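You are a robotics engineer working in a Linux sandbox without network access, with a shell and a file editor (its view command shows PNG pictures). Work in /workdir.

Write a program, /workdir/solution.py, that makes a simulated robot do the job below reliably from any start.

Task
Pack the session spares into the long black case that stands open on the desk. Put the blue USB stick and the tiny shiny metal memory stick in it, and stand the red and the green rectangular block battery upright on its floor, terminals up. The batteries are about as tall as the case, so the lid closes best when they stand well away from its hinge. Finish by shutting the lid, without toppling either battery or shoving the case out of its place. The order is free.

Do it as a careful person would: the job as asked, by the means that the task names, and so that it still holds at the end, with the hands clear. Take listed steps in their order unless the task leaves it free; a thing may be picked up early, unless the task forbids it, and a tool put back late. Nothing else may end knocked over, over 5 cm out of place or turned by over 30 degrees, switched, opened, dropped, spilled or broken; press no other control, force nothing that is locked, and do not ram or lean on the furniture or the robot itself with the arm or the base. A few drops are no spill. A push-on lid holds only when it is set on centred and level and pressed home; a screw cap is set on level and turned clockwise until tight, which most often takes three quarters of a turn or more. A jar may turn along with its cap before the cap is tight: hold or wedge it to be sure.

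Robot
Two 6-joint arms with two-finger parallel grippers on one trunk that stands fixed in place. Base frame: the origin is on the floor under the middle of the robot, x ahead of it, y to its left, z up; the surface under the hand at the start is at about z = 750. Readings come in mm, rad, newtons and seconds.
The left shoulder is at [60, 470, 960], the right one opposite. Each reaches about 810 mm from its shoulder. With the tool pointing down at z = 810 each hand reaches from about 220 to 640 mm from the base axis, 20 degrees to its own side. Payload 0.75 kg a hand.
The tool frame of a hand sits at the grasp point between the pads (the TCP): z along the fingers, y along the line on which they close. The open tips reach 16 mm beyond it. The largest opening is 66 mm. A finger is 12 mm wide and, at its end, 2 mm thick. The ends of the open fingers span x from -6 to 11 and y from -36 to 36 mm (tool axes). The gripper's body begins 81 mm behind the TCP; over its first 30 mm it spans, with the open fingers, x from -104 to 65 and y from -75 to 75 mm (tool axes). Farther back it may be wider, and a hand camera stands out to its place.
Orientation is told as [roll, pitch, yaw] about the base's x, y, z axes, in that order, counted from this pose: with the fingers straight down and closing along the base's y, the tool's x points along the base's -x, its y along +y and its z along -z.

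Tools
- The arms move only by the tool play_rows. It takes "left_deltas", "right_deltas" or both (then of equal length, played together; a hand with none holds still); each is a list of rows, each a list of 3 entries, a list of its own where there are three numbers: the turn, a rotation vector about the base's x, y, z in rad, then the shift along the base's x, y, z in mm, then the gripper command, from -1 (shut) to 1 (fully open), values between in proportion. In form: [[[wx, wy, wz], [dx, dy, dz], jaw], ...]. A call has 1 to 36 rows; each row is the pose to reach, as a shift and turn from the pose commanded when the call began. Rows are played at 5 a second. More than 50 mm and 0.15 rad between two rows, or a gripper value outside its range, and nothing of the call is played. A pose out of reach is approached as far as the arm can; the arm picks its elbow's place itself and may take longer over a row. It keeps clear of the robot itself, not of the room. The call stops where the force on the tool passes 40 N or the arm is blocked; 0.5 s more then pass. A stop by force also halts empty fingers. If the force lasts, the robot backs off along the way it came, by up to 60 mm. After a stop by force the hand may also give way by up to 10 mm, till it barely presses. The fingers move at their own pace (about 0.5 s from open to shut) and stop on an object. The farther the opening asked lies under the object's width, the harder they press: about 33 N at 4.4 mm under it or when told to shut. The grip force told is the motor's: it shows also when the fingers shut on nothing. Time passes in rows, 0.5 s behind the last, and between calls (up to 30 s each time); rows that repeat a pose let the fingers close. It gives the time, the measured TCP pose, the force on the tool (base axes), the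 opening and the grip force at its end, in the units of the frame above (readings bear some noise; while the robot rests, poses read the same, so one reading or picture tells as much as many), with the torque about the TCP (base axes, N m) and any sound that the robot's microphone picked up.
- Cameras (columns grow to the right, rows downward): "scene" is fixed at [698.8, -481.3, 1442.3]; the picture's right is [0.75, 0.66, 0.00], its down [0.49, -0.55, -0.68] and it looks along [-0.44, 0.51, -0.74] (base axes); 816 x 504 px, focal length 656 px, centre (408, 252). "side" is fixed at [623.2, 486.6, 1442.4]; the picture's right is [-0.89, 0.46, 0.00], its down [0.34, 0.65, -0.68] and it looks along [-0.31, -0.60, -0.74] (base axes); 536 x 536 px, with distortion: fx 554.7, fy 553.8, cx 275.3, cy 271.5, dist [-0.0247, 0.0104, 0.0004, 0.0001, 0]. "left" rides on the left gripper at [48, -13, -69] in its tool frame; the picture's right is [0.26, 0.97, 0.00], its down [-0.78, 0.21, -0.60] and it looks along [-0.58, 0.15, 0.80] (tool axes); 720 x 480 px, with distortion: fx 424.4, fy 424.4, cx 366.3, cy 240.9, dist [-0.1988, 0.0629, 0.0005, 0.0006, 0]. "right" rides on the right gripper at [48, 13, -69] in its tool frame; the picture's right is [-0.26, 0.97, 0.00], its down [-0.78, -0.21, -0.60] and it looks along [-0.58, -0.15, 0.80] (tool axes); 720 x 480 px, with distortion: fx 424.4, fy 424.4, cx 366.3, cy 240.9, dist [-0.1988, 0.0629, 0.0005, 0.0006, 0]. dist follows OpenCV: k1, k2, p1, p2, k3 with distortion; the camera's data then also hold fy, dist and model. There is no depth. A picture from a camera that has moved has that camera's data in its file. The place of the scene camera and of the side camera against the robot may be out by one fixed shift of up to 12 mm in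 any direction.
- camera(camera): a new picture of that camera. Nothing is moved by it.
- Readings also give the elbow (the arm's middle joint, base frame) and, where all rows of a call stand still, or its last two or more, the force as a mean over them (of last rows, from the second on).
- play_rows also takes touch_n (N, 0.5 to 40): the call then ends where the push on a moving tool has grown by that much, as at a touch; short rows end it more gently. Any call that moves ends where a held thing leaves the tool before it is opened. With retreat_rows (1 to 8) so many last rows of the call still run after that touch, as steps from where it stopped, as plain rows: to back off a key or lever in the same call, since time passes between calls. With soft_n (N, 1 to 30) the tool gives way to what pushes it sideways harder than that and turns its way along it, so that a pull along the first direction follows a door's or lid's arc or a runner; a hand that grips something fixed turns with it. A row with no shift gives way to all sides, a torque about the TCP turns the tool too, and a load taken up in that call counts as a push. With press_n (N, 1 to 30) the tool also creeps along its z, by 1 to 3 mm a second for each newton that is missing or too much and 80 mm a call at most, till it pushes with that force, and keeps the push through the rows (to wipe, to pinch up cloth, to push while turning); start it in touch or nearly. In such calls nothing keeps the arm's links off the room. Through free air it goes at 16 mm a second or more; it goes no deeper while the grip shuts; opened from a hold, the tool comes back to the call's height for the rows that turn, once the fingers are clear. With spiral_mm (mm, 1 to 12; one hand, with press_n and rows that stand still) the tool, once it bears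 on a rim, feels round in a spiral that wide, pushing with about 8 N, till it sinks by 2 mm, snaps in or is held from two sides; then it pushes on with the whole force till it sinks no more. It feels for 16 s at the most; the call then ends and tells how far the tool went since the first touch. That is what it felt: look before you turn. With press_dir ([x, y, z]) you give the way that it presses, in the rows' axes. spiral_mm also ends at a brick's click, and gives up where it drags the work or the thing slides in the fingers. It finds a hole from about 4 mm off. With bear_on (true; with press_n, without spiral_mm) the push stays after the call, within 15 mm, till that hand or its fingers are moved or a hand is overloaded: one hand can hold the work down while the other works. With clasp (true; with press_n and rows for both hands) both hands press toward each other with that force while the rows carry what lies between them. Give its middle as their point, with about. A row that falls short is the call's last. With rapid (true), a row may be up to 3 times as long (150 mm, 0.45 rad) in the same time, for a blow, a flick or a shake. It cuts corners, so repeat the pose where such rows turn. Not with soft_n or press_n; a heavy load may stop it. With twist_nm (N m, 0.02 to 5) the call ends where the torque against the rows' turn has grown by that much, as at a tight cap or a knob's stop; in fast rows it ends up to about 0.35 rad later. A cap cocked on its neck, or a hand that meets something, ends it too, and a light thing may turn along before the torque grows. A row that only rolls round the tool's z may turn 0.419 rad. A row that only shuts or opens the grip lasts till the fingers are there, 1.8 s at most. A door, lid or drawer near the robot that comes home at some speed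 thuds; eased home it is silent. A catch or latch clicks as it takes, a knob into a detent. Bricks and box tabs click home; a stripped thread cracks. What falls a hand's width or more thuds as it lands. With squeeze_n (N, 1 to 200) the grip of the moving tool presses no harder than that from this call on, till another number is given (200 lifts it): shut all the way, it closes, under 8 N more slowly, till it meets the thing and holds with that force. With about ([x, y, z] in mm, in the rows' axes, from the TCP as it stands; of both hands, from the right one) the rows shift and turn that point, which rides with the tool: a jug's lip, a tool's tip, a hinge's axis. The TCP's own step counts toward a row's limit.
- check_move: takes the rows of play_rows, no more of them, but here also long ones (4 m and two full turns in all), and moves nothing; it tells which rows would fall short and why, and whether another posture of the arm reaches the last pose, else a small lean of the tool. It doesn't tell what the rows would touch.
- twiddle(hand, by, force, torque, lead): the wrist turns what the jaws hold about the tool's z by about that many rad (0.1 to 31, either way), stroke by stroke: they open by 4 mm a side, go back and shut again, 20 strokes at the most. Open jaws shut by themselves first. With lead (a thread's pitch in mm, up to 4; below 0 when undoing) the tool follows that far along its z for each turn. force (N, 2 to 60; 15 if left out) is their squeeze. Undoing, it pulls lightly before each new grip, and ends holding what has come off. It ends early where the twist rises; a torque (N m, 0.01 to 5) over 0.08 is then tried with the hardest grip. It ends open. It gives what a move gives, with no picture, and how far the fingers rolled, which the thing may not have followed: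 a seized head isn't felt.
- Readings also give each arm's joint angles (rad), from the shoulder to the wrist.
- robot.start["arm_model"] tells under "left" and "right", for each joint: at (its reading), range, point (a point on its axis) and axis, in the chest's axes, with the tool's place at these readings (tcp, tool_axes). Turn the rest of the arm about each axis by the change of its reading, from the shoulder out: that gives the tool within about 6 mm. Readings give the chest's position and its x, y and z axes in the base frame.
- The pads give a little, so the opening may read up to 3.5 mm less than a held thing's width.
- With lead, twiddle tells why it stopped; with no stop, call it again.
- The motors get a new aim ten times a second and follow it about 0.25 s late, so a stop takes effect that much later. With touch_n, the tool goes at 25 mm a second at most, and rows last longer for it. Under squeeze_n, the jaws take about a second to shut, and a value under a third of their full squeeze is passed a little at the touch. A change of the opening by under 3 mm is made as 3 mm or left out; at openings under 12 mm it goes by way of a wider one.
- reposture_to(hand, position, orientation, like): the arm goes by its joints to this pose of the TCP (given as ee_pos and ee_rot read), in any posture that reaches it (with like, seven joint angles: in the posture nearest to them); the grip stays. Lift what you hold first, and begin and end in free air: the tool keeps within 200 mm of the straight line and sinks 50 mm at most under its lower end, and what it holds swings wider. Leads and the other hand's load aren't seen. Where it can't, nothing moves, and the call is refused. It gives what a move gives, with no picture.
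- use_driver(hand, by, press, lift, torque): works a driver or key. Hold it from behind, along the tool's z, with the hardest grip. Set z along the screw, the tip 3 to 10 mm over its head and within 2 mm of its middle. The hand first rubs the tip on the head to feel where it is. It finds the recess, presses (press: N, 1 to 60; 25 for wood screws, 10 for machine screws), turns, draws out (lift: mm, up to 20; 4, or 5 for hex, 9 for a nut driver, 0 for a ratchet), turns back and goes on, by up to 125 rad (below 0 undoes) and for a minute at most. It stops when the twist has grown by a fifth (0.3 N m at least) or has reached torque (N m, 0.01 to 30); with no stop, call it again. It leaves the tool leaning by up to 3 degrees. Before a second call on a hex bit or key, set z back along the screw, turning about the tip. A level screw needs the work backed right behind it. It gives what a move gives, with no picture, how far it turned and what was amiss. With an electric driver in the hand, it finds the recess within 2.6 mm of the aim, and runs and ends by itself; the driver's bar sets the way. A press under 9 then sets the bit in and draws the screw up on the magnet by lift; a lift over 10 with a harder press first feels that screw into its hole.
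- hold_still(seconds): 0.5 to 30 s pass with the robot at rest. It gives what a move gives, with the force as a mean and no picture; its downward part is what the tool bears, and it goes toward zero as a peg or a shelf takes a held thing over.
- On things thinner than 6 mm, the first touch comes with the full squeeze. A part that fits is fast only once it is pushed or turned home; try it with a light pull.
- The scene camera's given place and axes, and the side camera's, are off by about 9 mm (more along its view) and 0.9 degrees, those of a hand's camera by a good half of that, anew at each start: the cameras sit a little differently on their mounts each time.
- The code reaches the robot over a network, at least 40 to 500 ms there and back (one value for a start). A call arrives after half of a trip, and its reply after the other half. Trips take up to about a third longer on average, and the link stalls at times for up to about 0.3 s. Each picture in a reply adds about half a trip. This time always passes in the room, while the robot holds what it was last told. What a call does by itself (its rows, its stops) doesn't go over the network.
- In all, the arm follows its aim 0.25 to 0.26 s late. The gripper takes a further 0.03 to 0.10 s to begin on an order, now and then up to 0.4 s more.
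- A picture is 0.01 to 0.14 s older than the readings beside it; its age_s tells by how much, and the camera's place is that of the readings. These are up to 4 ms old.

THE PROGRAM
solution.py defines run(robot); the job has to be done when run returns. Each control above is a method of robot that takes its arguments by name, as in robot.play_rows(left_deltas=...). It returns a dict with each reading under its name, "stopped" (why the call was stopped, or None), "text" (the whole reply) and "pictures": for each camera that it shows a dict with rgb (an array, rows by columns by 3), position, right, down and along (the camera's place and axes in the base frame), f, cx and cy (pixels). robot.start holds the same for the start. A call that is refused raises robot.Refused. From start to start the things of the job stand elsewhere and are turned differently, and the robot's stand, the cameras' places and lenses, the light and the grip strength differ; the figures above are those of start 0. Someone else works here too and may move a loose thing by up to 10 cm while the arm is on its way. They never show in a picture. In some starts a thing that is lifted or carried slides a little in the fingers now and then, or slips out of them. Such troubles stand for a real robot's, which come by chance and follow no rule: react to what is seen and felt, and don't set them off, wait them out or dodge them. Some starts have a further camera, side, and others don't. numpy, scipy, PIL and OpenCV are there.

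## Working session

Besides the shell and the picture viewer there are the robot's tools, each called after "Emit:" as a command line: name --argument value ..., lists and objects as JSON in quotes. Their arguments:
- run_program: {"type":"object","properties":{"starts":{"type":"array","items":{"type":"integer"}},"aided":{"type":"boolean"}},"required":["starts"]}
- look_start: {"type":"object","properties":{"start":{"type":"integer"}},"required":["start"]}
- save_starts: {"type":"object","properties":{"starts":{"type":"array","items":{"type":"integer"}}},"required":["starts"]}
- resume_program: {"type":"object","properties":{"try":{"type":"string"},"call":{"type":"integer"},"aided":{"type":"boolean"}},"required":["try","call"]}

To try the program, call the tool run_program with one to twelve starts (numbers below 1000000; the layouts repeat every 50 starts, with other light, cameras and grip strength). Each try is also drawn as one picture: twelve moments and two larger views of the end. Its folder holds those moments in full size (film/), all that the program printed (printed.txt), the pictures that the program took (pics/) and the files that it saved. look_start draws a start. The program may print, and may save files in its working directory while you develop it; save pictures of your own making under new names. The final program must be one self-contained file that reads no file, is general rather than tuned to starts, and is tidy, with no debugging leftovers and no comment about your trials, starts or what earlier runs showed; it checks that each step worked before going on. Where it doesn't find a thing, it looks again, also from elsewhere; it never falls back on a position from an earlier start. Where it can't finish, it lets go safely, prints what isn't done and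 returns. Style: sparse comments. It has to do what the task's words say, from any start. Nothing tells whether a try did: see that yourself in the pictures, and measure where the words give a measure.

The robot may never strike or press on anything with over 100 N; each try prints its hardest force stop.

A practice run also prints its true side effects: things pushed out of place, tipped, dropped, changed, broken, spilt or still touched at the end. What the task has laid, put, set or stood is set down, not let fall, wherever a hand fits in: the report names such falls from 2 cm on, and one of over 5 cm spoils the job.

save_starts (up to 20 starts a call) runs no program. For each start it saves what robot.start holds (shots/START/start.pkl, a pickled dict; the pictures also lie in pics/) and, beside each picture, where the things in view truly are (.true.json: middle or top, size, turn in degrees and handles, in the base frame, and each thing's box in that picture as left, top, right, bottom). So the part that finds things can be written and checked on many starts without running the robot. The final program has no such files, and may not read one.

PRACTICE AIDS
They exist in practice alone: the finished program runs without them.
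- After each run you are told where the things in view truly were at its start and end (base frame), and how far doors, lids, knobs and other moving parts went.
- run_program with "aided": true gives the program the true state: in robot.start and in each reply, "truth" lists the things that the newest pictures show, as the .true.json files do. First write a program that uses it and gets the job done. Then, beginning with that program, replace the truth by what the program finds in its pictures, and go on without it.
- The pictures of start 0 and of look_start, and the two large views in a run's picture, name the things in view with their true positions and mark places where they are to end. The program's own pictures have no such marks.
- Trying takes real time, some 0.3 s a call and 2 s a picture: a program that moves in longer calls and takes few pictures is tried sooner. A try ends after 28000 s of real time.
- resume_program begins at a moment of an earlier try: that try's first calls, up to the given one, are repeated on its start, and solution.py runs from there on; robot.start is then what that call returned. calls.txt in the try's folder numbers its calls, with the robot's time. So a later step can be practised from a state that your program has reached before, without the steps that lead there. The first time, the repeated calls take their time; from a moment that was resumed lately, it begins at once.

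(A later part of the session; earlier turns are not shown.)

```bash
cd /workdir && cat src/a_geom.py src/b_view.py
```

```text
"""Pack two sticks and two block batteries into the open case and shut its lid."""
import heapq
from itertools import islice, product

import cv2
import numpy as np
from scipy import ndimage
from scipy.sparse.csgraph import dijkstra
from scipy.spatial.transform import Rotation

DESK = 750.0
UP = np.array([0.0, 0.0, 1.0])
DOWNWARD = np.diag([-1.0, 1.0, -1.0])
CUBE = np.array([[a, b, c] for a in (-1, 1) for b in (-1, 1) for c in (-1, 1)], float)
HANDS = ("left", "right")
WIDEST = 66.0


def turn(vector):
    return Rotation.from_rotvec(vector).as_matrix()


def turn_of(matrix):
    return Rotation.from_matrix(matrix).as_rotvec()


def yawed(angle):
    return turn(np.multiply.outer(angle, UP))


def pitched(angle):
    return turn(np.multiply.outer(angle, [0.0, 1.0, 0.0]))


def rolled(angle):
    return turn(np.multiply.outer(angle, [1.0, 0.0, 0.0]))


def combinations(*choices):
    return np.array(np.meshgrid(*choices), float).reshape(len(choices), -1)


def aimed(yaw, roll=0.0, pitch=0.0):
    """Tool attitude from angles in degrees, counted from fingers straight down."""
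    return turn(np.radians([roll, pitch, 0.0])) @ yawed(np.radians(yaw)) @ DOWNWARD


def unit(v):
    return v / (np.linalg.norm(v, axis=-1, keepdims=True) + 1e-12)


def dot(a, b):
    return (a * b).sum(-1)


def apply(matrix, v):
    return (matrix @ v[..., None])[..., 0]


def skew(v):
    return np.cross(np.eye(3), v[..., None, :])


def proper(matrix):
    u, _, vt = np.linalg.svd(matrix)
    return u @ vt


def blur(image, sigma):
    return cv2.GaussianBlur(image, (0, 0), sigma)


def disk(radius):
    return cv2.getStructuringElement(cv2.MORPH_ELLIPSE, (2 * radius + 1, 2 * radius + 1))


def ramp(value, low, high):
    return np.clip((value - low) / (high - low), 0, 1)


class Box:
    """A solid block; its turn and centre may be stacks of several poses."""

    def __init__(self, centre, size, R=np.eye(3)):
        self.centre, self.half, self.R = np.asarray(centre, float), np.asarray(size, float) / 2, R

    def moved(self, R, p):
        return Box(apply(R, self.centre) + p, 2 * self.half, R @ self.R)

    def flipped(self):
        return Box(self.centre, 2 * self.half, self.R * [-1, 1, -1])

    def grown(self, by):
        return Box(self.centre, 2 * (self.half + by), self.R)

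    def corners(self):
        return self.centre + (CUBE * self.half) @ self.R.T

    def surface(self, step):
        grid = np.meshgrid(*[np.linspace(-1, 1, int(2 * half / step) + 2) for half in self.half])
        grid = np.stack(grid, -1).reshape(-1, 3)
        return self.centre + (grid[np.abs(grid).max(1) == 1] * self.half) @ self.R.T

    def distance(self, columns):
        """Distances of points, given as three rows of coordinates; 0 inside."""
        beyond = np.abs(self.R.T.astype(np.float32) @ columns - np.float32(self.centre @ self.R)[:, None])
        beyond = np.maximum(beyond - np.float32(self.half)[:, None], 0) ** 2
        return np.sqrt(beyond[0] + beyond[1] + beyond[2])

    def entry(self, origin, rays):
        """How far along each ray it is first met."""
        start, along = (origin - self.centre) @ self.R, rays @ self.R + 1e-9
        near = ((-np.sign(along) * self.half - start) / along).max(-1)
        far = ((np.sign(along) * self.half - start) / along).min(-1)
        return np.where((near < far) & (far > 0), near, 1e4)


class Trouble(Exception):
    """A step did not go as planned."""


class Arm:
    """Kinematics of one arm, with the errors between its readings and its true pose."""

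    JOINTS = [0, 1, 3, 4, 5, 6]
    SAGGING = [1, 2, 3, 4]

    def __init__(self, name, start):
        model = start["arm_model"][name]
        chest = np.array(start["chest position"])
        self.name = name
        self.side = 1 if name == "left" else -1
        self.at = np.array(model["at"])[self.JOINTS]
        self.range = np.array(model["range"])[self.JOINTS]
        self.axes = unit(np.array(model["axis"])[self.JOINTS])
        self.points = np.array(model["point"])[self.JOINTS] + chest
        self.tcp = np.array(model["tcp"]) + chest
        self.attitude = proper(np.array(model["tool_axes"]).T)
        self.shoulder, elbow, wrist = self.points[[1, 2, 4]]
        self.lengths = np.linalg.norm([elbow - self.shoulder, wrist - elbow, self.tcp - wrist], axis=1)
        self.signs = np.sign([self.axes[0, 2], 1, 1, self.axes[3] @ (wrist - elbow), 1,
                              self.axes[5] @ self.attitude[:, 2]])
        self.zero = np.zeros(6)
        self.zero = self.at - self.solve(self.attitude, self.tcp)
        # joint offsets, sag under gravity, turn and shift of the camera on its mount
        self.errors = np.zeros(16)

    def chain(self, q):
        """Tool pose, joint axes and points on them, for joint angles q."""
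        R = np.broadcast_to(np.eye(3), q.shape[:-1] + (3, 3))
        t = np.zeros(q.shape[:-1] + (3,))
        axes, points = [], []
        for k, (axis, point) in enumerate(zip(self.axes, self.points)):
            axes.append(R @ axis)
            points.append(R @ point + t)
            R = R @ turn(np.multiply.outer(q[..., k] - self.at[k], axis))
            t = points[-1] - R @ point
        return R @ self.attitude, R @ self.tcp + t, np.stack(axes, -2), np.stack(points, -2)

    def solve(self, R, p):
        """Elbow-up joint angles for a tool pose; NaN where it is out of reach."""
        upper, fore, hand = self.lengths
        z = R[..., 2]
        wrist = p - hand * z - self.shoulder
        azimuth = np.arctan2(wrist[..., 1], wrist[..., 0])
        span = np.linalg.norm(wrist, axis=-1)
        with np.errstate(invalid="ignore"):
            lean = np.arccos(wrist[..., 2] / span) - np.arccos((upper ** 2 + span ** 2 - fore ** 2) / (2 * upper * span))
            bend = np.arccos((span ** 2 - upper ** 2 - fore ** 2) / (2 * upper * fore))
        c, s, slope = np.cos(azimuth), np.sin(azimuth), lean + bend
        forearm = np.stack([c * np.sin(slope), s * np.sin(slope), np.cos(slope)], -1)
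        level = np.stack([-s, c, 0 * c], -1)
        hinge = unit(np.cross(forearm, z))
        roll = np.arctan2(dot(np.cross(level, hinge), forearm), dot(level, hinge))
        pitch = np.arccos(np.clip(dot(forearm, z), -1, 1))
        spin = np.arctan2(dot(np.cross(hinge, R[..., 1]), z), dot(hinge, R[..., 1]))
        return np.stack([azimuth, lean, bend, roll, pitch, spin], -1) * self.signs + self.zero

    def moments(self, q):
        R, p, axes, points = self.chain(q)
        weight = p - R @ [25.0, 0.0, 110.0]
        return dot(np.cross(weight[..., None, :] - points, -UP), axes) / 300

    def offsets(self, q):
        sag = np.zeros(6)
        sag[self.SAGGING] = self.errors[6:10]
        return self.errors[:6] + sag * self.moments(q)

    def true_pose(self, R, p, q):
        """Where something on the hand truly is that is read at (R, p) with joint angles q."""
        read_R, read_p = self.chain(q)[:2]
        true_R, true_p = self.chain(q + self.offsets(q))[:2]
        change = true_R @ read_R.T
        return change @ R, change @ (p - read_p) + true_p


# Finger sections, from the tip back: distance, least and most x, inner and outer face.
FINGER = np.array([[0, -1, 9, 0, 2], [30, -12, 16, 3, 15], [52, -22, 27, 5, 25], [66, -27, 35, 5, 27],
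                   [76, -27, 35, 5, 27], [97, -17, 25, 5, 29]], float)
TIP_X, TIP_Z = 4.0, 16.0
# rail, housing, camera and wrist of a gripper, in the tool frame
GRIPPER = [Box([0, 0, -94], [64, 150, 26]), Box([-68, 0, -105], [72, 44, 48]), Box([48, 0, -88], [34, 50, 40]),
           Box([0, 0, -165], [56, 56, 116])]
MAP_ORIGIN, MAP_SHAPE = np.array([180.0, -520.0]), (600, 1040)


def finger_points(gap, side, step=6.0):
    """Points along the edges of one finger, in the tool frame."""
    back = np.r_[np.arange(0, FINGER[-1, 0], step), FINGER[-1, 0]]
    x0, x1, y0, y1 = (np.interp(back, FINGER[:, 0], FINGER[:, k]) for k in range(1, 5))
    return np.vstack([np.c_[x, side * (gap / 2 + y), TIP_Z - back] for x in (x0, x1) for y in (y0, y1)])


def fingertip_outline(gap):
    """Points on the outline of both fingertips, and points just inside of each."""
    s = np.linspace(2, 28, 14)[:, None]
    points, inner = [], []
    for side in (-1, 1):
        mirror = np.array([1, side, 1])
        end = np.array([8.97, gap / 2, TIP_Z]) - np.linspace(2, 7.8, 7)[:, None] * [1, 0, 0]
        rear = np.array([-0.87, gap / 2, TIP_Z]) + s * [-0.36, 0.1, -1]
        front = np.array([8.97, gap / 2 + 2.03, TIP_Z]) + s * [0.2, 0.43, -1]
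        for edge in (end, rear, front):
            points.append(np.stack([edge, edge + unit(edge[1] - edge[0])], 1) * mirror)
            inner.append(np.tile(np.array([3, gap / 2 + 2, 4]) * mirror, (len(edge), 1)))
    return np.vstack(points), np.vstack(inner)


def sample(image, pixels, outside=0.0):
    """Bilinear values of an image at pixels of any shape."""
    flat = np.asarray(pixels, np.float32).reshape(-1, 2)
    padded = np.full((-len(flat) % 1024 + len(flat), 2), -9, np.float32)
    padded[:len(flat)] = flat
    values = cv2.remap(image, padded.reshape(-1, 1024, 2), None, cv2.INTER_LINEAR, borderValue=(outside,) * 4)
    return values.reshape((-1,) + image.shape[2:])[:len(flat)].reshape(pixels.shape[:-1] + image.shape[2:])


class View:
    """One picture, with the best known pose of its camera."""

    def __init__(self, name, picture, reading, arm=None):
        self.name, self.arm = name, arm
        self.rgb = np.ascontiguousarray(picture["rgb"], np.uint8)
        self.focal = np.array([picture["f"], picture.get("fy", picture["f"])], float)
        self.centre = np.array([picture["cx"], picture["cy"]], float)
        self.dist = np.array(picture.get("dist", np.zeros(5)), float)
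        self.read_R = proper(np.array([picture["right"], picture["down"], picture["along"]], float).T)
        self.read_t = np.array(picture["position"], float)
        self.R, self.t = self.read_R, self.read_t
        self.reading = reading
        if arm:
            self.q, self.gap = joints_of(reading, arm), reading[name + "_finger_gap"]
            self.tool_R, self.tool_p = read_pose(reading, arm)
        self.sort_colours()

    def pixels(self, local):
        """Pixels of points in the camera's own axes; far off the picture where they can't be seen."""
        depth = np.maximum(local[..., 2], 1e-3)
        x, y = local[..., 0] / depth, local[..., 1] / depth
        r2 = np.minimum(x * x + y * y, 2.5)
        k1, k2, p1, p2, k3 = self.dist
        k = 1 + r2 * (k1 + r2 * (k2 + r2 * k3))
        x, y = np.clip(x, -5, 5), np.clip(y, -5, 5)
        bent = [x * k + 2 * p1 * x * y + p2 * (r2 + 2 * x * x), y * k + p1 * (r2 + 2 * y * y) + 2 * p2 * x * y]
        return np.stack(bent, -1) * self.focal + self.centre

    def project(self, points):
        return self.pixels((points - self.t) @ self.R)

    def rays(self, pixels):
        K = np.array([[self.focal[0], 0, self.centre[0]], [0, self.focal[1], self.centre[1]], [0, 0, 1]])
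        flat = cv2.undistortPointsIter(np.array(pixels, float).reshape(-1, 1, 2), K, self.dist, None, None, (3, 30, 1e-8))
        return np.c_[flat.reshape(-1, 2), np.ones(len(flat))] @ self.R.T

    def reach(self, z):
        """The depth at which each line of sight comes down to a level."""
        return (z - self.t[2]) / np.minimum(self.sight[..., 2], -1e-3)

    def sort_colours(self):
        """How much each pixel is of each paint."""
        light, warm, red = colours_of(blur(self.rgb.astype(np.float32), 0.9))
        tint = tint_of(warm, red)
        wood = np.interp(light, [1.5, 2.4, 4.3, 4.9, 5.15, 5.55], [0.8, 1.45, 1.4, 1.05, 0.72, 0.22])
        paints = {"red": ramp(tint - np.interp(light, [2.4, 3.0, 3.4], [0.6, 0.2, 0.05]), 0.03, 0.33),
                  "green": ramp(-tint - np.interp(light, [1.5, 2.4, 4.7, 5.0], [0.3, 0, 0, 0.18]), 0.05, 0.27),
                  "blue": ramp(-warm, 0.0, 0.28) * ramp(light, 2.0, 2.8),
                  "pale": ramp(warm / wood, 0.9, 0.4)}
        paints["grey"] = paints["pale"] * (1 - np.max([paints[name] for name in ("red", "green", "blue")], axis=0))
        paints["black"] = (paints["grey"] + ramp(light, 4.9, 2.9)) / 2
        self.paints = {name: (255 * paint).astype(np.uint8) for name, paint in paints.items()}
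        white = np.maximum(ramp(light, 4.8, 5.15) * paints["pale"], ramp(self.rgb.min(-1), 120.0, 170.0))
        small, wide = (disk(4), np.ones((65, 65))) if self.arm else (disk(2), np.ones((9, 9)))
        for name in ("red", "green", "blue"):
            glare = np.uint8(cv2.morphologyEx(self.paints[name], cv2.MORPH_CLOSE, wide) * white)
            self.paints[name] = cv2.morphologyEx(np.maximum(self.paints[name], glare), cv2.MORPH_CLOSE, small)

    def cover(self, solids, grow=0):
        """Mask of the pixels that convex solids cover; each is given by points on its edges."""
        mask = np.zeros(self.rgb.shape[:2], np.uint8)
        for points in solids:
            local = (points - self.t) @ self.R
            local = local[local[:, 2] > 2]
            if len(local) < 3:
                continue
            flat = np.clip(local[:, :2] / local[:, 2:], -30, 30).astype(np.float32)
            hull = cv2.convexHull(flat)[:, 0]
            rim = (hull[:, None] + np.linspace(0, 1, 16)[:, None] * (np.roll(hull, -1, 0) - hull)[:, None]).reshape(-1, 2)
            rim *= np.minimum(1, 4.5 / (np.abs(rim).max(1, keepdims=True) + 1e-6))
            outline = self.pixels(np.c_[rim, np.ones(len(rim))])
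            cv2.fillPoly(mask, [np.round(outline * 8).astype(np.int32)], 1, shift=3)
        return (cv2.dilate(mask, disk(grow)) if grow else mask) > 0

    def own_fingers(self, grow=6):
        if not self.arm:
            return np.zeros(self.rgb.shape[:2], bool)
        R, p = self.arm.true_pose(self.tool_R, self.tool_p, self.q)
        fingers = [finger_points(self.gap, side) for side in (-1, 1)]
        parts = [f[(f[:, 2] <= near) & (f[:, 2] >= far)] for f in fingers for near, far in ((16, -27), (-25, -90))]
        return self.cover([part @ R.T + p for part in parts], grow)

    def flatten(self, image, z=DESK, outside=0.0):
        """The image as seen from above on a level plane, at one pixel per mm."""
        rows, cols = MAP_SHAPE
        x, y = np.meshgrid(np.arange(-4, rows + 4, 4) + 1.5, np.arange(-4, cols + 4, 4) + 1.5, indexing="ij")
        coarse = self.project(np.stack([x + MAP_ORIGIN[0], y + MAP_ORIGIN[1], np.full(x.shape, z)], -1))
        fine = cv2.resize(coarse.astype(np.float32), None, fx=4, fy=4)[4:-4, 4:-4]
        return cv2.remap(image, fine, None, cv2.INTER_LINEAR, borderValue=(outside,) * 4)

    def find_grain(self):
        """Fine texture of the bare desk, flattened, and where there is any."""
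        height = self.t[2] - DESK
        flat = self.flatten(blur(self.rgb.astype(np.float32), max(0.3, 0.45 * self.focal[0] / height)))
        _, warm, red = colours_of(blur(flat, 1))
        bare = (warm > 0.95) & (red > 0.24 * warm) & (red < 0.3 + 0.33 * warm) & (flat[..., 0] > 14)
        bare = cv2.morphologyEx(bare.astype(np.uint8), cv2.MORPH_CLOSE, disk(1))
        bare &= self.flatten((~self.own_fingers()).astype(np.uint8))
        x, y = np.ogrid[:MAP_SHAPE[0], :MAP_SHAPE[1]]
        near = np.hypot(x + MAP_ORIGIN[0] - self.t[0], y + MAP_ORIGIN[1] - self.t[1]) < 2.2 * height
        bare = (cv2.erode(bare, disk(3)) * near).astype(np.float32)

        def mean(image, sigma):
            return blur(image * bare, sigma) / (blur(bare, sigma) + 1e-4)

        light = np.log(flat.sum(2) + 10)
        detail = (mean(light, 0.8) - mean(light, 3)) * bare
        self.grain = (40 * np.clip(detail / (np.sqrt(mean(detail ** 2, 6)) + 0.004), -3, 3)).astype(np.int8)
        self.bare = bare > 0
        self.grain_pose = self.R, self.t


def colours_of(rgb):
    logs = np.log(np.maximum(rgb, 0) + 3)
    return logs.mean(-1), logs[..., 0] - logs[..., 2], logs[..., 0] - logs[..., 1]


def tint_of(warm, red):
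    """Wood, grey and blue lie on one curve of hues: how far off it a hue lies toward red, or below 0 toward green."""
    return red - np.interp(warm - red, [-0.6, 0, 0.5, 0.9, 1.3, 2], [-0.45, 0.02, 0.29, 0.46, 0.53, 0.57])


def joints_of(reading, arm):
    return np.array(reading[arm.name + "_joint angles"])[arm.JOINTS]


def read_pose(reading, arm):
    R = Rotation.from_euler("xyz", reading[arm.name + "_ee_rot"]).as_matrix() @ DOWNWARD
    return R, np.array(reading[arm.name + "_ee_pos"], float)


def match_grain(a, b, reach, twist=0.0):
    """Rays of two views to the same spots of the desk, with the weight of each match."""
    half = 20
    first = a.grain.astype(np.float32)
    second = cv2.copyMakeBorder(b.grain.astype(np.float32), *[reach] * 4, cv2.BORDER_CONSTANT) + 0.01
    shared = cv2.blur((a.bare & b.bare).astype(np.float32), (2 * half, 2 * half))
    spots = np.argwhere(shared[2 * half:-2 * half:half, 2 * half:-2 * half:half] > 0.6) * half + 2 * half
    found = []
    for i, j in spots[::1 + len(spots) // 160]:
        warp = cv2.getRotationMatrix2D((float(j), float(i)), twist, 1) - [[0, 0, j - half], [0, 0, i - half]]
        patch = cv2.warpAffine(first, warp, (2 * half + 1,) * 2)
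        score = cv2.matchTemplate(second[i - half:i + half + 2 * reach + 1, j - half:j + half + 2 * reach + 1],
                                  patch, cv2.TM_CCORR_NORMED)
        _, peak, _, (x, y) = cv2.minMaxLoc(score)
        if peak < 0.35 or not (0 < x < 2 * reach and 0 < y < 2 * reach):
            continue
        n = score[y - 1:y + 2, x - 1:x + 2].astype(float)
        mixed = (n[2, 0] + n[0, 2] - n[2, 2] - n[0, 0]) / 4
        sharp = np.array([[2 * peak - n[2, 1] - n[0, 1], mixed], [mixed, 2 * peak - n[1, 2] - n[1, 0]]])
        if np.linalg.eigvalsh(sharp)[0] < 0.006:
            continue
        shift = np.linalg.solve(sharp, [(n[2, 1] - n[0, 1]) / 2, (n[1, 2] - n[1, 0]) / 2])
        if np.abs(shift).max() < 1.2:
            found.append([i, j, i + y - reach + shift[0], j + x - reach + shift[1], *np.linalg.cholesky(sharp).T.ravel()])
    if len(found) < 9:
        return None
    found = np.array(found)
    mapping, good = cv2.findHomography(found[:, :2], found[:, 2:4], cv2.RANSAC, 1.5 + reach / 30)
    if mapping is None or good.sum() < max(9 + reach // 12, 0.3 * len(found)):
        return None
    if np.abs(mapping[:2, :2] - np.eye(2)).max() > 0.9:
        return None
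    found = found[good.ravel() > 0]
    rays = [(np.c_[spot + MAP_ORIGIN, np.full(len(spot), DESK)] - view.grain_pose[1]) @ view.grain_pose[0]
            for view, spot in ((a, found[:, :2]), (b, found[:, 2:4]))]
    return rays[0], rays[1], 4 * found[:, 4:].reshape(-1, 2, 2)


class Calibration:
    """Finds the errors of the arms and cameras from the desk's grain and the fingertips in the pictures."""

    ARM_SPREAD = np.r_[0.03, 0.006, 0.008, 0.06, 0.05, 0.08, [0.007] * 4, [0.006] * 3, [4.0] * 3]
    FIXED_SPREAD = np.r_[[0.011] * 3, [8.0] * 3]
    HAND_SPREAD = np.r_[[0.002] * 3, [0.6] * 3]

    def __init__(self, arms):
        self.arms = arms
        self.views, self.matches, self.tips = [], {}, {}
        self.values = np.zeros(32)
        self.spread = np.tile(self.ARM_SPREAD, 2)
        self.doubt = self.spread

    def add(self, view):
        twins = [v for v in self.views if v.name == view.name and not v.arm]
        view.slot = twins[0].slot if twins else len(self.values)
        if not twins:
            self.values = np.r_[self.values, np.zeros(6)]
            self.spread = np.r_[self.spread, self.HAND_SPREAD if view.arm else self.FIXED_SPREAD]
        self.views.append(view)
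        self.place(view)

    def place(self, view):
        """Set a view's pose from the present values; returns how it changes with them."""
        R, t = view.read_R, view.read_t
        change = np.zeros((6, len(self.values)))
        change[:, view.slot:view.slot + 6] = np.eye(6)
        if view.arm:
            arm, first = view.arm, 16 * HANDS.index(view.name)
            R, t = arm.true_pose(turn(view.tool_R @ arm.errors[10:13]) @ R, t + view.tool_R @ arm.errors[13:], view.q)
            tool, _, axes, points = arm.chain(view.q + arm.offsets(view.q))
            twists = np.hstack([axes, np.cross(axes, t - points)]).T
            change[:, first:first + 6] = twists
            change[:, first + 6:first + 10] = (twists * arm.moments(view.q))[:, arm.SAGGING]
            change[:3, first + 10:first + 13] = change[3:, first + 13:first + 16] = tool
        slack = self.values[view.slot:view.slot + 6]
        view.R, view.t = turn(slack[:3]) @ R, t + slack[3:]
        return change

    def solve(self, rounds):
        count = len(self.views)
        for _ in range(rounds):
            change = np.vstack([self.place(view) for view in self.views])
            normal, slope = np.zeros((6 * count, 6 * count)), np.zeros(6 * count)
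            for (i, j), (rays_i, rays_j, weight) in self.matches.items():
                (spot_i, move_i), (spot_j, move_j) = self.hits(self.views[i], rays_i), self.hits(self.views[j], rays_j)
                miss = apply(weight, spot_i - spot_j)
                moves = weight @ np.concatenate([move_i, -move_j], 2)
                # misses count against the cameras' heights, or the whole scene would shrink
                moves[..., [5, 11]] -= miss[..., None] / (self.views[i].t[2] + self.views[j].t[2] - 2 * DESK)
                trusted = (moves / (1 + dot(miss, miss))[:, None, None]).reshape(-1, 12)
                index = np.r_[6 * i:6 * i + 6, 6 * j:6 * j + 6]
                normal[np.ix_(index, index)] += trusted.T @ moves.reshape(-1, 12)
                slope[index] += trusted.T @ miss.ravel()
            normal = change.T @ normal @ change + np.diag(self.spread ** -2.0)
            slope = change.T @ slope + self.values / self.spread ** 2
            for name, (information, mount) in self.tips.items():
                index = np.arange(10, 16) + 16 * HANDS.index(name)
                normal[np.ix_(index, index)] += information
                slope[index] += information @ (self.values[index] - mount)
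            self.values = self.values - np.linalg.solve(normal, slope)
            for k, name in enumerate(HANDS):
                self.arms[name].errors = self.values[16 * k:16 * k + 16]
        self.doubt = np.sqrt(np.diag(np.linalg.inv(normal)))
        for view in self.views:
            self.place(view)

    @staticmethod
    def hits(view, rays):
        rays = rays @ view.R.T
        rays = rays * ((DESK - view.t[2]) / rays[:, 2:])
        onto = np.concatenate([np.broadcast_to(np.eye(2), (len(rays), 2, 2)), -rays[:, :2, None] / rays[:, 2:, None]], 2)
        return (view.t + rays)[:, :2], np.concatenate([-onto @ skew(rays), onto], 2)

    def link(self, i, reach, partners, twists=(0,)):
        view = self.views[i]
        others = [j for j, v in enumerate(self.views) if j != i and hasattr(v, "bare") and v.slot != view.slot]
        shared = {j: (view.bare[::4, ::4] & self.views[j].bare[::4, ::4]).sum() for j in others}
        for j in sorted(others, key=shared.get, reverse=True)[:partners]:
            if (j, i) in self.matches or shared[j] < 150:
                continue
            found = [match_grain(view, self.views[j], reach, twist) for twist in twists]
            found = [match for match in found if match]
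            if found:
                self.matches[i, j] = max(found, key=lambda match: len(match[0]))

    def support(self, i):
        return sum(len(match[0]) for pair, match in self.matches.items() if i in pair)

    def restart(self):
        """Calibrate from all pictures so far, however far off the poses still are."""
        for name in HANDS:
            self.find_fingertips(name)
        for reach, twists in ((52, (-5, 0, 5)), (20, (0,)), (5, (0,))):
            self.solve(1)
            self.matches = {}
            for view in self.views:
                view.find_grain()
            for i in range(len(self.views)):
                self.link(i, reach, 5, twists)
            self.solve(12)

    def refine(self, view):
        view.find_grain()
        self.link(self.views.index(view), 8, 4)
        self.solve(3)

    def find_fingertips(self, name):
        """Where the camera sits on the hand, from the outline of the open fingers."""
        views = [v for v in self.views if v.name == name and v.gap > 60]
        view = views[0]
        given_R = Rotation.from_matrix([v.tool_R.T @ v.read_R for v in views]).mean().as_matrix()
        given_t = np.median([v.tool_R.T @ (v.read_t - v.tool_p) for v in views], axis=0)
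        edges, inner = fingertip_outline(np.median([v.gap for v in views]))
        light = np.sqrt(blur(np.percentile([v.rgb[..., 0] for v in views], 85, axis=0).astype(np.float32), 0.8))

        def seen(mount, points):
            return view.pixels((points - given_t - mount[..., None, 3:]) @ turn(mount[..., :3]) @ given_R)

        mount = np.zeros(6)
        along = unit(seen(mount, edges[:, 1]) - seen(mount, edges[:, 0]))
        across = np.c_[-along[:, 1], along[:, 0]]
        across *= np.sign(dot(across, seen(mount, edges[:, 0]) - seen(mount, inner)))[:, None]
        steps = np.arange(-13, 13.1, 0.75)
        shifts = np.stack(np.meshgrid(steps, steps, steps[::2]), -1).reshape(-1, 3)
        shifts = np.c_[0 * shifts, shifts]
        spots = seen(shifts, edges[:, 0])
        rise = sample(light, spots + 3 * across) - sample(light, spots - 3 * across)
        mount = shifts[np.clip(rise, -2, 4).mean(1).argmax()]
        nudges = np.diag([1e-4] * 3 + [1e-2] * 3)
        for reach in (5, 3, 2, 2):
            offsets = np.arange(-reach - 0.5, reach + 0.6, 0.25)
            spots = seen(mount, edges[:, 0])
            profile = sample(light, spots[:, None] + offsets[:, None] * across[:, None]) ** 2
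            rise = profile[:, 4:] - profile[:, :-4]
            peak = np.maximum(rise - 0.6 * rise.max(1, keepdims=True), 0) + 1e-6
            miss = dot(peak, offsets[2:-2]) / peak.sum(1)
            weight = (rise.max(1) > 10) / (1 + (3 * miss / reach) ** 2)
            moves = (dot(seen(mount + nudges, edges[:, 0]) - spots, across) / nudges.sum(1)[:, None]).T
            information = moves.T * weight @ moves
            prior = np.diag(self.ARM_SPREAD[10:] ** -2.0)
            mount = mount + np.linalg.solve(information + prior, moves.T @ (weight * miss) - prior @ mount)
        if weight.mean() > 0.4:
            self.tips[name] = information, mount
```

```bash
cd /workdir && cat src/c_rig.py src/d_scene.py
```

```text
class Rig:
    """Moves the arms along paths of true joint angles, and takes calibrated pictures."""

    # how far a joint trails its command: by friction, and by its share of the hand's weight
    FRICTION = np.array([3, 16.5, 6.5, 2.4, 3, 4]) / 1000
    SAG = np.array([0, -16, -3, -19, -14, 0]) / 1000

    def __init__(self, robot):
        self.robot, self.reading = robot, robot.start
        self.arms = {name: Arm(name, robot.start) for name in HANDS}
        self.calibration = Calibration(self.arms)
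        self.fixed = [name for name in robot.start["pictures"] if name not in HANDS]
        self.clicked = False
        for arm in self.arms.values():
            arm.opening, arm.way = WIDEST, np.zeros(6)
            self.track(arm)
        for name in HANDS:
            self.calibration.add(View(name, robot.start["pictures"][name], self.reading, self.arms[name]))

    def track(self, arm):
        """Reckon the commanded pose from the readings of an arm that rests in free air."""
        arm.goal = joints_of(self.reading, arm)
        arm.command = arm.goal + self.FRICTION * arm.way + self.SAG * arm.moments(arm.goal)

    def joints(self, arm):
        q = joints_of(self.reading, arm)
        return q + arm.offsets(q)

    def pose(self, arm):
        return arm.chain(self.joints(arm))[:2]

    def other(self, arm):
        return next(other for other in self.arms.values() if other is not arm)

    def gap(self, arm):
        return self.reading[arm.name + "_finger_gap"]

    def push(self, arm):
        return self.reading[arm.name + "_contact_force"][2]

    def commands(self, arm, path, step):
        """Commanded joint angles, row by row, that make the arm follow a path."""
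        commands, way = [arm.command], arm.way
        goals = resample(arm, np.vstack([arm.goal, path - arm.offsets(path)]), step, min(step / 200, 0.11))
        for goal, change in zip(goals[1:], np.diff(goals, axis=0)):
            way = np.clip(way + change / 0.002, -1, 1)
            commands.append(goal + self.FRICTION * way + self.SAG * arm.moments(goal))
        arm.goal, arm.way = goals[-1], way
        return resample(arm, np.array(commands), 45, 0.135)[1:]

    def send(self, rows):
        try:
            self.reading = self.robot.play_rows(**{arm.name + "_deltas": deltas for arm, deltas in rows.items()})
        except self.robot.Refused as refusal:
            raise Trouble(f"a move was refused: {refusal}")
        self.clicked |= "click" in str(self.reading.get("heard"))
        if self.reading["stopped"]:
            for arm in rows:
                arm.goal = arm.command = joints_of(self.reading, arm)
                arm.way = np.clip(-self.SAG * arm.moments(arm.goal) / self.FRICTION, -1, 1)
            raise Trouble(self.reading["stopped"])

    def move(self, paths, step=25.0, touching=False):
        """Play paths, with rows at most step mm apart; a move that ends touching keeps its push."""
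        commands = {arm: self.commands(arm, np.atleast_2d(path), step) for arm, path in paths.items()}
        count = max(map(len, commands.values())) + 1
        for first in range(0, count, 36):
            rows = {}
            for arm, qs in commands.items():
                part = qs[np.minimum(np.arange(first, min(first + 36, count)), len(qs) - 1)]
                R, p = arm.chain(np.vstack([arm.command, part]))[:2]
                rows[arm] = [[list(w), list(d), jaw_of(arm.opening)] for w, d in zip(turn_of(R[1:] @ R[0].T), p[1:] - p[0])]
                arm.command = part[-1]
            self.send(rows)
            for arm in paths:
                if np.linalg.norm(arm.chain(arm.command)[1] - read_pose(self.reading, arm)[1]) > 65:
                    self.track(arm)
                    raise Trouble(f"the {arm.name} arm fell short")
        if not touching:
            for arm in paths:
                self.track(arm)

    def settle(self, arm, q, within=1.2):
        R, p = arm.chain(q)[:2]
        for _ in range(3):
            now_R, now_p = self.pose(arm)
            if np.linalg.norm(now_p - p) < within and np.linalg.norm(turn_of(now_R @ R.T)) < within / 100:
                break
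            self.move({arm: q}, 8)

    def grip(self, arm, opening, rows=3):
        openings = np.r_[np.linspace(self.gap(arm), opening, rows + 1)[1:], opening]
        arm.opening = opening
        self.send({arm: [[[0.0] * 3, [0.0] * 3, jaw_of(width)] for width in openings]})

    def look(self, name, refine=True):
        picture = self.robot.camera(camera=name)["pictures"][name]
        view = View(name, picture, self.reading, self.arms.get(name))
        self.calibration.add(view)
        if refine and view.arm:
            self.calibration.refine(view)
        return view

    def rest(self, arm):
        return arm.solve(aimed(-45 * arm.side), np.array([320, 380 * arm.side, DESK + 215]))

    def survey(self):
        """Look at the desk from several sides, calibrate with the pictures, and return those that could be placed."""
        arms, views = list(self.arms.values()), self.calibration.views
        calibrated = bool(self.calibration.matches)
        first = len(views) * calibrated
        for x, y, yaw, pitch in ((370, 230, 0, 0), (310, 250, 85, 0), (450, 250, 85, 0), (560, 230, 150, -20)):
            self.move({arm: arm.solve(aimed(-yaw * arm.side, 0, pitch), np.array([x, y * arm.side, DESK + 215]))
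                       for arm in arms})
            for name in HANDS:
                self.look(name, calibrated)
        self.move({arm: self.rest(arm) for arm in arms})
        for name in list(HANDS) + self.fixed:
            self.look(name, calibrated)
        if calibrated:
            return views[first:]
        self.calibration.restart()
        return [view for i, view in enumerate(views) if self.calibration.support(i)]


def jaw_of(opening):
    return float(np.clip(2 * opening / WIDEST - 1, -1, 1))


def resample(arm, path, step, angle):
    """A path of joint angles, filled in so that the tool's steps stay under a length and an angle."""
    R, p = arm.chain(path)[:2]
    turns = np.maximum(np.linalg.norm(turn_of(R[1:] @ R[:-1].transpose(0, 2, 1)), axis=1), 0.7 * np.abs(np.diff(path, axis=0)).max(1))
    counts = np.maximum(np.linalg.norm(np.diff(p, axis=0), axis=1) / step, turns / angle).astype(int) + 1
    return np.vstack([path[:1]] + [np.linspace(a, b, n + 1)[1:] for a, b, n in zip(path, path[1:], counts)])


FLOOR, RIM = DESK + 5, DESK + 52
HINGE = np.array([50.0, 0.0, RIM])
LID_WIDTH, LID_OPEN = 104.0, np.radians(115)
CELL = 6
SURE = 0.45


def outline_of(half):
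    """Points on a block's twelve edges: place, direction, the two faces met there, and length stood for."""
    rows = []
    for a, b, c in ((0, 1, 2), (1, 2, 0), (2, 0, 1)):
        count = min(int(half[a] / 3.5) + 1, 10)
        for t in 0.85 * ((2 * np.arange(count) + 1) / count - 1):
            for first in (np.eye(3)[b], -np.eye(3)[b]):
                for second in (np.eye(3)[c], -np.eye(3)[c]):
                    rows.append(np.r_[(t * np.eye(3)[a] + first + second) * half, np.eye(3)[a], first, second, 2 * half[a] / count])
    rows = np.array(rows)
    return rows[:, :3], rows[:, 3:6], rows[:, 6:9], rows[:, 9:12], rows[:, 12]


def contrast(view, box, outline, paint, reach, behind_case):
    """How much more paint lies inside than outside of a block's outline, by point; with weights and normals."""
    points, along, first, second, length = outline
    eye = (view.t - box.centre)[:, None] @ box.R
    normals = np.cross(along, unit(points - eye))
    weight = length * np.linalg.norm(normals, axis=-1) * ((dot(first, eye - points) > 0) != (dot(second, eye - points) > 0))
    normals = unit(normals) * np.sign(dot(normals, first + second))[..., None]
    to_camera = box.R.transpose(0, 2, 1) @ view.R
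    local = (points - eye) @ to_camera
    pixels = view.pixels(local)
    outward = view.pixels(local + normals @ to_camera) - pixels
    scale = np.linalg.norm(outward, axis=-1, keepdims=True)
    weight = weight * np.minimum(scale[..., 0], 3) * (sample(view.clear, pixels) > 0)
    if behind_case:
        weight = weight * (sample(view.depth, pixels / 3) > local[..., 2] - 3)
    outward = unit(outward) * np.maximum(reach * scale, 1.5)
    shades = sample(view.paints[paint], pixels + np.multiply.outer([-1, -0.4, 0.4, 1], outward)).astype(float)
    return (shades[0] + shades[1] - shades[2] - shades[3]) / 510, weight, normals


def crisp(slope, cross_slope, length):
    """How much of a stretch of this length along each row is a sharp edge."""
    edge = ramp(slope - 2 * cross_slope - ndimage.grey_opening(slope, (5, 1)), 0, 0.02)
    return np.abs(ndimage.uniform_filter(ndimage.maximum_filter(edge, (2 + (length < 20), 1)), (1, length - 3)))


class Fit:
    """Fits blocks, made from a few numbers by a function, to the outlines of one paint in several views."""

    def __init__(self, blocks, views, paint, behind_case=True, lowest=0.0):
        self.blocks, self.views, self.paint, self.behind_case, self.lowest = blocks, views, paint, behind_case, lowest
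        self.outlines = None

    def terms(self, guesses, reach):
        boxes = self.blocks(guesses)
        self.outlines = self.outlines or [outline_of(box.half) for box in boxes]
        terms = []
        for box, outline in zip(boxes, self.outlines):
            high = box.centre[:, 2:] + box.R[:, 2] @ outline[0].T > self.lowest
            for view in self.views:
                rise, weight, normals = contrast(view, box, outline, self.paint, reach, self.behind_case)
                terms.append((rise, weight * high, normals))
        return [np.concatenate(part, 1) for part in zip(*terms)]

    def scores(self, guesses, reach):
        rise, weight, _ = self.terms(guesses, reach)
        return dot(rise, weight) / (weight.sum(1) + 0.3 * weight.sum(1).max() + 10)

    def best(self, guesses, reach):
        return guesses[self.scores(guesses, reach).argmax()]

    def polish(self, guess, steps, reaches):
        """Climb by ever finer steps; steps are given for a reach of one mm."""
        moves = combinations(*[[0, -1, 1]] * len(guess)).T
        moves = moves[np.abs(moves).sum(1) <= 3] * steps
        for reach in reaches:
            for _ in range(6):
                before, guess = guess, self.best(guess + reach * moves, max(reach, 1.5))
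                if np.array_equal(before, guess):
                    break
        return guess

    def quality(self, guess):
        """From 0 to 1: how well the outline shows, its worst side counting for half."""
        rise, weight, normals = (part[0] for part in self.terms(guess[None], 4.0))
        sides = np.hstack([normals[:, :2], -normals[:, :2]]).argmax(1)
        by_side = (np.bincount(sides, rise * weight, 4) + 2) / (np.bincount(sides, weight, 4) + 5)
        return (rise @ weight / (weight.sum() + 15) + by_side.min()) / 2


class Case:
    """The case: its x runs from the front to the hinge, and its lid's angle is 0 when shut."""

    def __init__(self, numbers):
        x, y, yaw, self.angle = self.numbers = np.asarray(numbers, float)
        self.R, self.p = yawed(yaw), np.array([x, y, 0 * x]).T

    def opened(self, angle):
        return self if angle is None else Case([*self.numbers[:3], angle])

    def point(self, local):
        return np.asarray(local, float) @ self.R.T + self.p

    def local(self, points):
        return (points - self.p) @ self.R

    def body(self):
        return Box([0, 0, (DESK + RIM) / 2], [100, 220, RIM - DESK]).moved(self.R, self.p)

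    def lid(self):
        shut = Box([-LID_WIDTH / 2, 0, 3], [LID_WIDTH, 220, 6])
        return shut.moved(pitched(self.angle), HINGE).moved(self.R, self.p)

    def walls(self):
        walls = [Box([47.5 * a, 107.5 * b, (DESK + RIM) / 2], [5 + 95 * abs(b), 5 + 215 * abs(a), RIM - DESK])
                 for a, b in ((1, 0), (-1, 0), (0, 1), (0, -1))]
        return [wall.moved(self.R, self.p) for wall in walls]

    def holds(self, points):
        return (np.abs((points[..., :2] - self.p[:2]) @ self.R[:2, :2]) < [46, 106]).all(-1)


class Thing:
    """One of the things to pack. shown is the size of its upper part that has the paint."""

    def __init__(self, name, paint, size, shown, standing=False):
        self.name, self.paint, self.size, self.shown, self.standing = name, paint, np.array(size, float), shown, standing
        self.postures = [np.eye(3), rolled(np.pi / 2), pitched(np.pi / 2)][:3 if standing else 1]
        self.box, self.packed, self.doubtful, self.tries = None, False, False, 0

    def height(self, posture):
        return np.abs(posture[2]) @ self.size

    def posture(self):
        return max(self.postures, key=lambda posture: abs(posture[2] @ self.box.R[2]))

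    def toppled(self):
        return self.standing and self.box.R[2, 2] < 0.5

    def settled(self, box, base):
        """Its block after it is let go on a level; a stick let go at a slant lies down flat."""
        R = box.R if self.standing else yawed(np.arctan2(box.R[1, 0], box.R[0, 0]))
        return Box([*box.centre[:2], base + self.height(R) / 2], self.size, R)


class Scene:
    """What is known of the desk, from the views."""

    def __init__(self, rig):
        self.rig, self.case, self.case_pixels, self.clutter = rig, None, {}, None
        self.caution, self.lid_handled, self.battery_side = 1.0, False, 0
        self.things = [Thing("the red battery", "red", [26, 18, 48], [25.5, 17, 46], True),
                       Thing("the green battery", "green", [26, 18, 48], [25, 17, 46], True),
                       Thing("the USB stick", "blue", [70, 18, 9], [44, 16.5, 2]),
                       Thing("the memory stick", "grey", [40, 12, 5], [39.5, 11.5, 0.2])]

    def mask_robot(self, view):
        solids = []
        for arm in self.rig.arms.values():
            if arm is not view.arm:
                q = joints_of(view.reading, arm)
                R, p, _, points = arm.chain(q + arm.offsets(q))
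                gap = view.reading[arm.name + "_finger_gap"]
                parts = [finger_points(gap, side) for side in (-1, 1)] + [box.corners() for box in GRIPPER]
                solids += [part @ R.T + p for part in parts]
                solids += [np.vstack([points[k] + 38 * CUBE, points[k + 1] + 38 * CUBE]) for k in (1, 2, 3)]
        clear = ~(view.own_fingers(8) | view.cover(solids, 3))
        view.clear = cv2.erode(clear.astype(np.uint8), disk(3), borderValue=0)
        rows, cols = np.mgrid[:clear.shape[0]:3, :clear.shape[1]:3]
        view.sight = view.rays(np.c_[cols.ravel(), rows.ravel()]).reshape(rows.shape + (3,)).astype(np.float32)

    def mask_case(self, view):
        depth = np.min([box.entry(view.t, view.sight) for box in self.case.walls() + [self.case.lid()]], axis=0)
        view.depth = cv2.erode(depth.astype(np.float32), disk(1))

    def find_case(self, views):
        def tops(guesses):
            case = Case(guesses.T)
            return [Box([0, 0, RIM - 1], [100, 220, 2]).moved(case.R, case.p), case.lid()]

        def blocks(guesses):
            case = Case(guesses.T)
            return [case.body().grown(-0.75), case.lid().grown(-0.75)]

        rough, fine = Fit(tops, views, "grey", False), Fit(blocks, views, "black", False, RIM - 7)
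        grid = combinations(np.arange(240, 621, 20), np.arange(-200, 201, 20), [-0.3, 0, 0.3], [LID_OPEN]).T
        steps = [1, 1, 0.006, 0.012 * self.lid_handled]
        if self.case and not self.case_moved(views):
            guess = self.case.numbers
        else:
            nearby = combinations(np.arange(-66, 67, 6), np.arange(-24, 25, 8), [-0.05, 0, 0.05], [0]).T
            guess = fine.best(rough.polish(rough.best(grid, 22), steps, [12, 6, 3]) + nearby, 6)
        guess = fine.polish(guess, steps, [6, 3, 1.5, 0.7])
        say("case", guess * [1, 1, 57.3, 57.3], 100 * fine.scores(guess[None], 4.0)[0])
        if fine.scores(guess[None], 4.0)[0] < 0.05:
            raise Trouble("the open case was not found")
        self.case = Case(guess)
        self.case_pixels = {view.name: view.cover([self.case.body().corners()]) & (view.paints["black"] > 128)
                            for view in views if not view.arm}

    def case_moved(self, views):
        """Whether the fixed cameras now see the desk where they saw the case."""
        bared = total = 0
        for view in views:
            if view.name in self.case_pixels:
                watched = cv2.erode(np.uint8(self.case_pixels[view.name]), disk(3)) * view.clear > 0
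                bared += (np.max(list(view.paints.values()), axis=0)[watched] < 100).sum()
                total += watched.sum()
        say("watch", 100 * bared / (total + 500), total)
        return bared > 0.025 * (total + 500)

    def lid_down(self, views):
        """Whether the catch has clicked, or the lid hides the batteries that stand in the case."""
        shows = []
        for view, thing in product(views, [thing for thing in self.things if thing.packed and thing.standing]):
            top = view.cover([thing.box.corners()[1::2] - 3 * UP], 2) & (view.clear > 0)
            shows.append((view.paints[thing.paint][top] > 128).sum() > 0.2 * top.sum() + 10)
        say("shows", np.int32(shows))
        return self.rig.clicked or (shows and not any(shows))

    def fit_thing(self, thing, posture, spot, views):
        """The thing in one posture near a spot: how well it fits, from 0 to 1, and its block."""
        inside = self.case.holds(spot)
        base, height = FLOOR if inside else DESK, thing.height(posture)
        level = base + (height / 2 - posture[2, 2] if thing.standing else 0.6 * height)
        fit = Fit(lambda g: [Box(np.insert(g[:, :2], 2, level, 1), thing.shown, yawed(g[:, 2]) @ posture)],
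                  views, thing.paint, lowest=inside * (base + height - 20))
        guess = np.r_[spot[:2], 0]
        for shift, count, reach in ((7, 8, 7), (3, 12, 3)):
            nearby = combinations([-shift, 0, shift], [-shift, 0, shift], np.arange(count) * np.pi / count).T
            guess = fit.polish(fit.best(guess + nearby, reach), [1, 1, 0.05], [reach / 2, reach / 4, 0.5][:2 + (reach < 5)])
        box = Box([*guess[:2], base + height / 2], thing.size, yawed(guess[2]) @ posture)
        bonus = 0.3 * self.terminals(thing, box, views, 0) if inside and height > 40 else 0
        return fit.quality(guess) + bonus, box

    def trace(self, thing, views):
        """Like fit_thing, for bare metal on the case's floor, of which only the crisp edges show."""
        length, width = np.int32(thing.size[:2] // 2)
        grid = np.insert(np.mgrid[-115:116, -115:116].transpose(1, 2, 0), 2, FLOOR + thing.size[2], 2)
        found = [(0, None)]
        for view in views:
            if view.t[2] > FLOOR + 220:
                continue
            light = blur(colours_of(view.rgb.astype(np.float32) + 12)[0], 1.2)
            for R in yawed(np.radians(np.arange(0, 180, 4))):
                points = grid @ R.T + self.case.p
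                pixels = view.project(points)
                along, across = np.abs(np.gradient(sample(light, pixels))) * sample(view.clear, pixels) * self.case.holds(points)
                ends, sides = crisp(along, across, 2 * width), crisp(across.T, along.T, 2 * length).T
                score = np.sqrt(np.roll(sides, width, 1) * np.roll(sides, -width, 1))
                score *= (1 + np.roll(ends, length, 0) + np.roll(ends, -length, 0)) / 3
                centre = points.reshape(-1, 3)[score.argmax()] - thing.size[2] / 2 * UP
                found.append((score.max() - 0.1, Box(centre, thing.size, R)))
        return max(found, key=lambda item: item[0])

    def refit(self, thing, views):
        """How well a thing shows where it is thought to be, and its block as seen."""
        if thing.paint == "grey" and self.case.holds(thing.box.centre):
            return self.trace(thing, views)
        quality, box = self.fit_thing(thing, thing.posture(), thing.box.centre, views)
        return quality, box if box.R[:, 2] @ thing.box.R[:, 2] > 0 else box.flipped()

    def terminals(self, thing, box, views, unseen):
        """From 0 to 1: how clearly both terminals show on the end of a battery that its z points to."""
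        top = box.centre + 22 * box.R[:, 2]
        marks = [[x + dx, dy, 0] for x in (-6.4, 6.4) for dx, dy in ((0, 0), (1.2, 0), (-1.2, 0), (0, 1.2), (0, -1.2))]
        marks += [[x, y, 0] for x in (-7, 0, 7) for y in (-6, 6)]
        x, y, yaw = combinations(range(-9, 10), range(-9, 10), [-0.2, 0, 0.2])
        points = top + (marks @ yawed(yaw) + np.c_[x, y, 0 * x][:, None]) @ box.R.T
        scores = []
        for view in views:
            pixels, depth = view.project(points), (top - view.t) @ view.R[:, 2]
            in_sight = sample(view.clear, pixels).mean() > 0.8 and depth < min(sample(view.depth, view.project(top) / 3) + 5, 220)
            if in_sight and unit(view.t - top) @ box.R[:, 2] > 0.45:
                light, warm, red = colours_of(sample(blur(view.rgb.astype(np.float32), 0.9), pixels))
                tints = tint_of(warm, red) * (1 if thing.paint == "red" else -1)
                around, odd = np.sort(tints[:, 10:], 1), np.abs(light - np.median(light[:, 10:], 1)[:, None])
                paler = (around[:, 1] - tints[:, :10].reshape(-1, 2, 5).mean(-1).max(1)) / (np.abs(around[:, 3]) + 0.15)
                shining = odd[:, :10].reshape(-1, 2, 5).mean(-1).min(1) - 2 * odd[:, 10:].mean(1)
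                marked = np.maximum(ramp(paler, 0, 0.7), 0.3 * ramp(shining, 0, 0.15))
                scores.append((marked * sample(view.paints[thing.paint], pixels[:, 10:]).mean(1) / 255).max())
        say('terminals', scores)
        return max(scores, default=unseen)

    def spots(self, paint, level, views):
        """Small patches of a paint on a level plane, the likeliest first."""
        total, weight = np.zeros(MAP_SHAPE, np.float32), np.full(MAP_SHAPE, 0.5, np.float32)
        for view in views:
            seen = view.clear * cv2.resize((view.reach(level) < view.depth).astype(np.uint8), view.clear.shape[::-1])
            total += view.flatten(view.paints[paint] * seen, level) / np.float32(255)
            weight += view.flatten(seen, level)
        share = (total / weight) ** 2
        patchy = blur(share, 4) - (2 if paint == "grey" else 1) * blur(share, 13)
        peaks = np.argwhere((patchy == cv2.dilate(patchy, np.ones((25, 25)))) & (patchy > 0.03))
        peaks = peaks[np.argsort(-patchy[tuple(peaks.T)])] + MAP_ORIGIN
        return peaks[np.linalg.norm(peaks - self.case.p[:2], axis=1) < 520]

    def search(self, thing, views):
        """The block of the best candidate for a thing; None if there is no good one."""
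        metal = thing.paint == "grey"
        found = [self.trace(thing, views) if metal else (0, None)]
        for posture in thing.postures:
            spots = self.spots(thing.paint, DESK + 0.65 * thing.height(posture), views)
            spots = spots[~self.case.holds(spots)][:12] if metal else spots[:3]
            found += [self.fit_thing(thing, posture, spot, views) for spot in spots]
        quality, box = max(found, key=lambda item: item[0])
        say("find", thing.name, [(q, b and b.centre) for q, b in sorted(found, key=lambda item: -item[0])[:2]])
        return box if quality > SURE + 0.1 * metal else None

    def map_clutter(self, views):
        """Distances to whatever else stands on the desk, on a coarse grid: space that no view sees the desk through."""
        known = [box.corners() for box in [self.case.body(), self.case.lid()] + [t.box for t in self.things if t.box]]
        marks = []
        for view in views:
            odd = (np.max([view.paints[name] for name in ("grey", "red", "green")], axis=0) > 70) & (view.paints["blue"] < 128)
            fresh = view.clear * ~view.cover(known, 6)
            marks.append(np.dstack([fresh * odd, fresh * ~odd]).astype(np.uint8))

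        def votes(height):
            flat = [view.flatten(mark, DESK + height)[CELL // 2::CELL, CELL // 2::CELL] for view, mark in zip(views, marks)]
            return np.moveaxis(sum(flat), -1, 0)

        odd, bare = votes(0)
        patches = ndimage.label((bare > 1) & (bare > 3 * odd))[0]
        desk = (patches == 1 + np.bincount(patches.ravel())[1:].argmax()).astype(np.uint8)
        below = desk = cv2.erode(cv2.fillConvexPoly(0 * desk, cv2.convexHull(cv2.findNonZero(desk)), 1), disk(2))
        front = MAP_ORIGIN[0] + CELL * np.median(desk.argmax(0)[desk.any(0)])
        for view, mark in zip(views, marks):
            on_desk = view.t[0] + view.sight[..., 0] * view.reach(DESK) > front
            mark *= cv2.resize(on_desk.astype(np.uint8), mark.shape[1::-1])[..., None]
        levels = []
        for height in CELL * np.arange(0.5, 22):
            odd, bare = votes(height)
            levels.append((odd >= 2) & (odd > (1.5 if height < 40 else 4) * bare) & (below * desk > 0))
            below = cv2.dilate(np.any(levels[-3:], axis=0).astype(np.uint8), disk(1))
        filled = np.logical_or.accumulate(levels[::-1])[::-1]
        self.clutter = CELL * (ndimage.distance_transform_edt(~np.pad(filled, ((0, 12), (0, 0), (0, 0)))) - 0.5)

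    def clutter_distance(self, columns):
        x, y, z = ((columns - np.float32([*MAP_ORIGIN, DESK])[:, None]) / CELL).astype(np.int32)
        return self.clutter.ravel()[np.ravel_multi_index((z, x, y), self.clutter.shape, "clip")]
```

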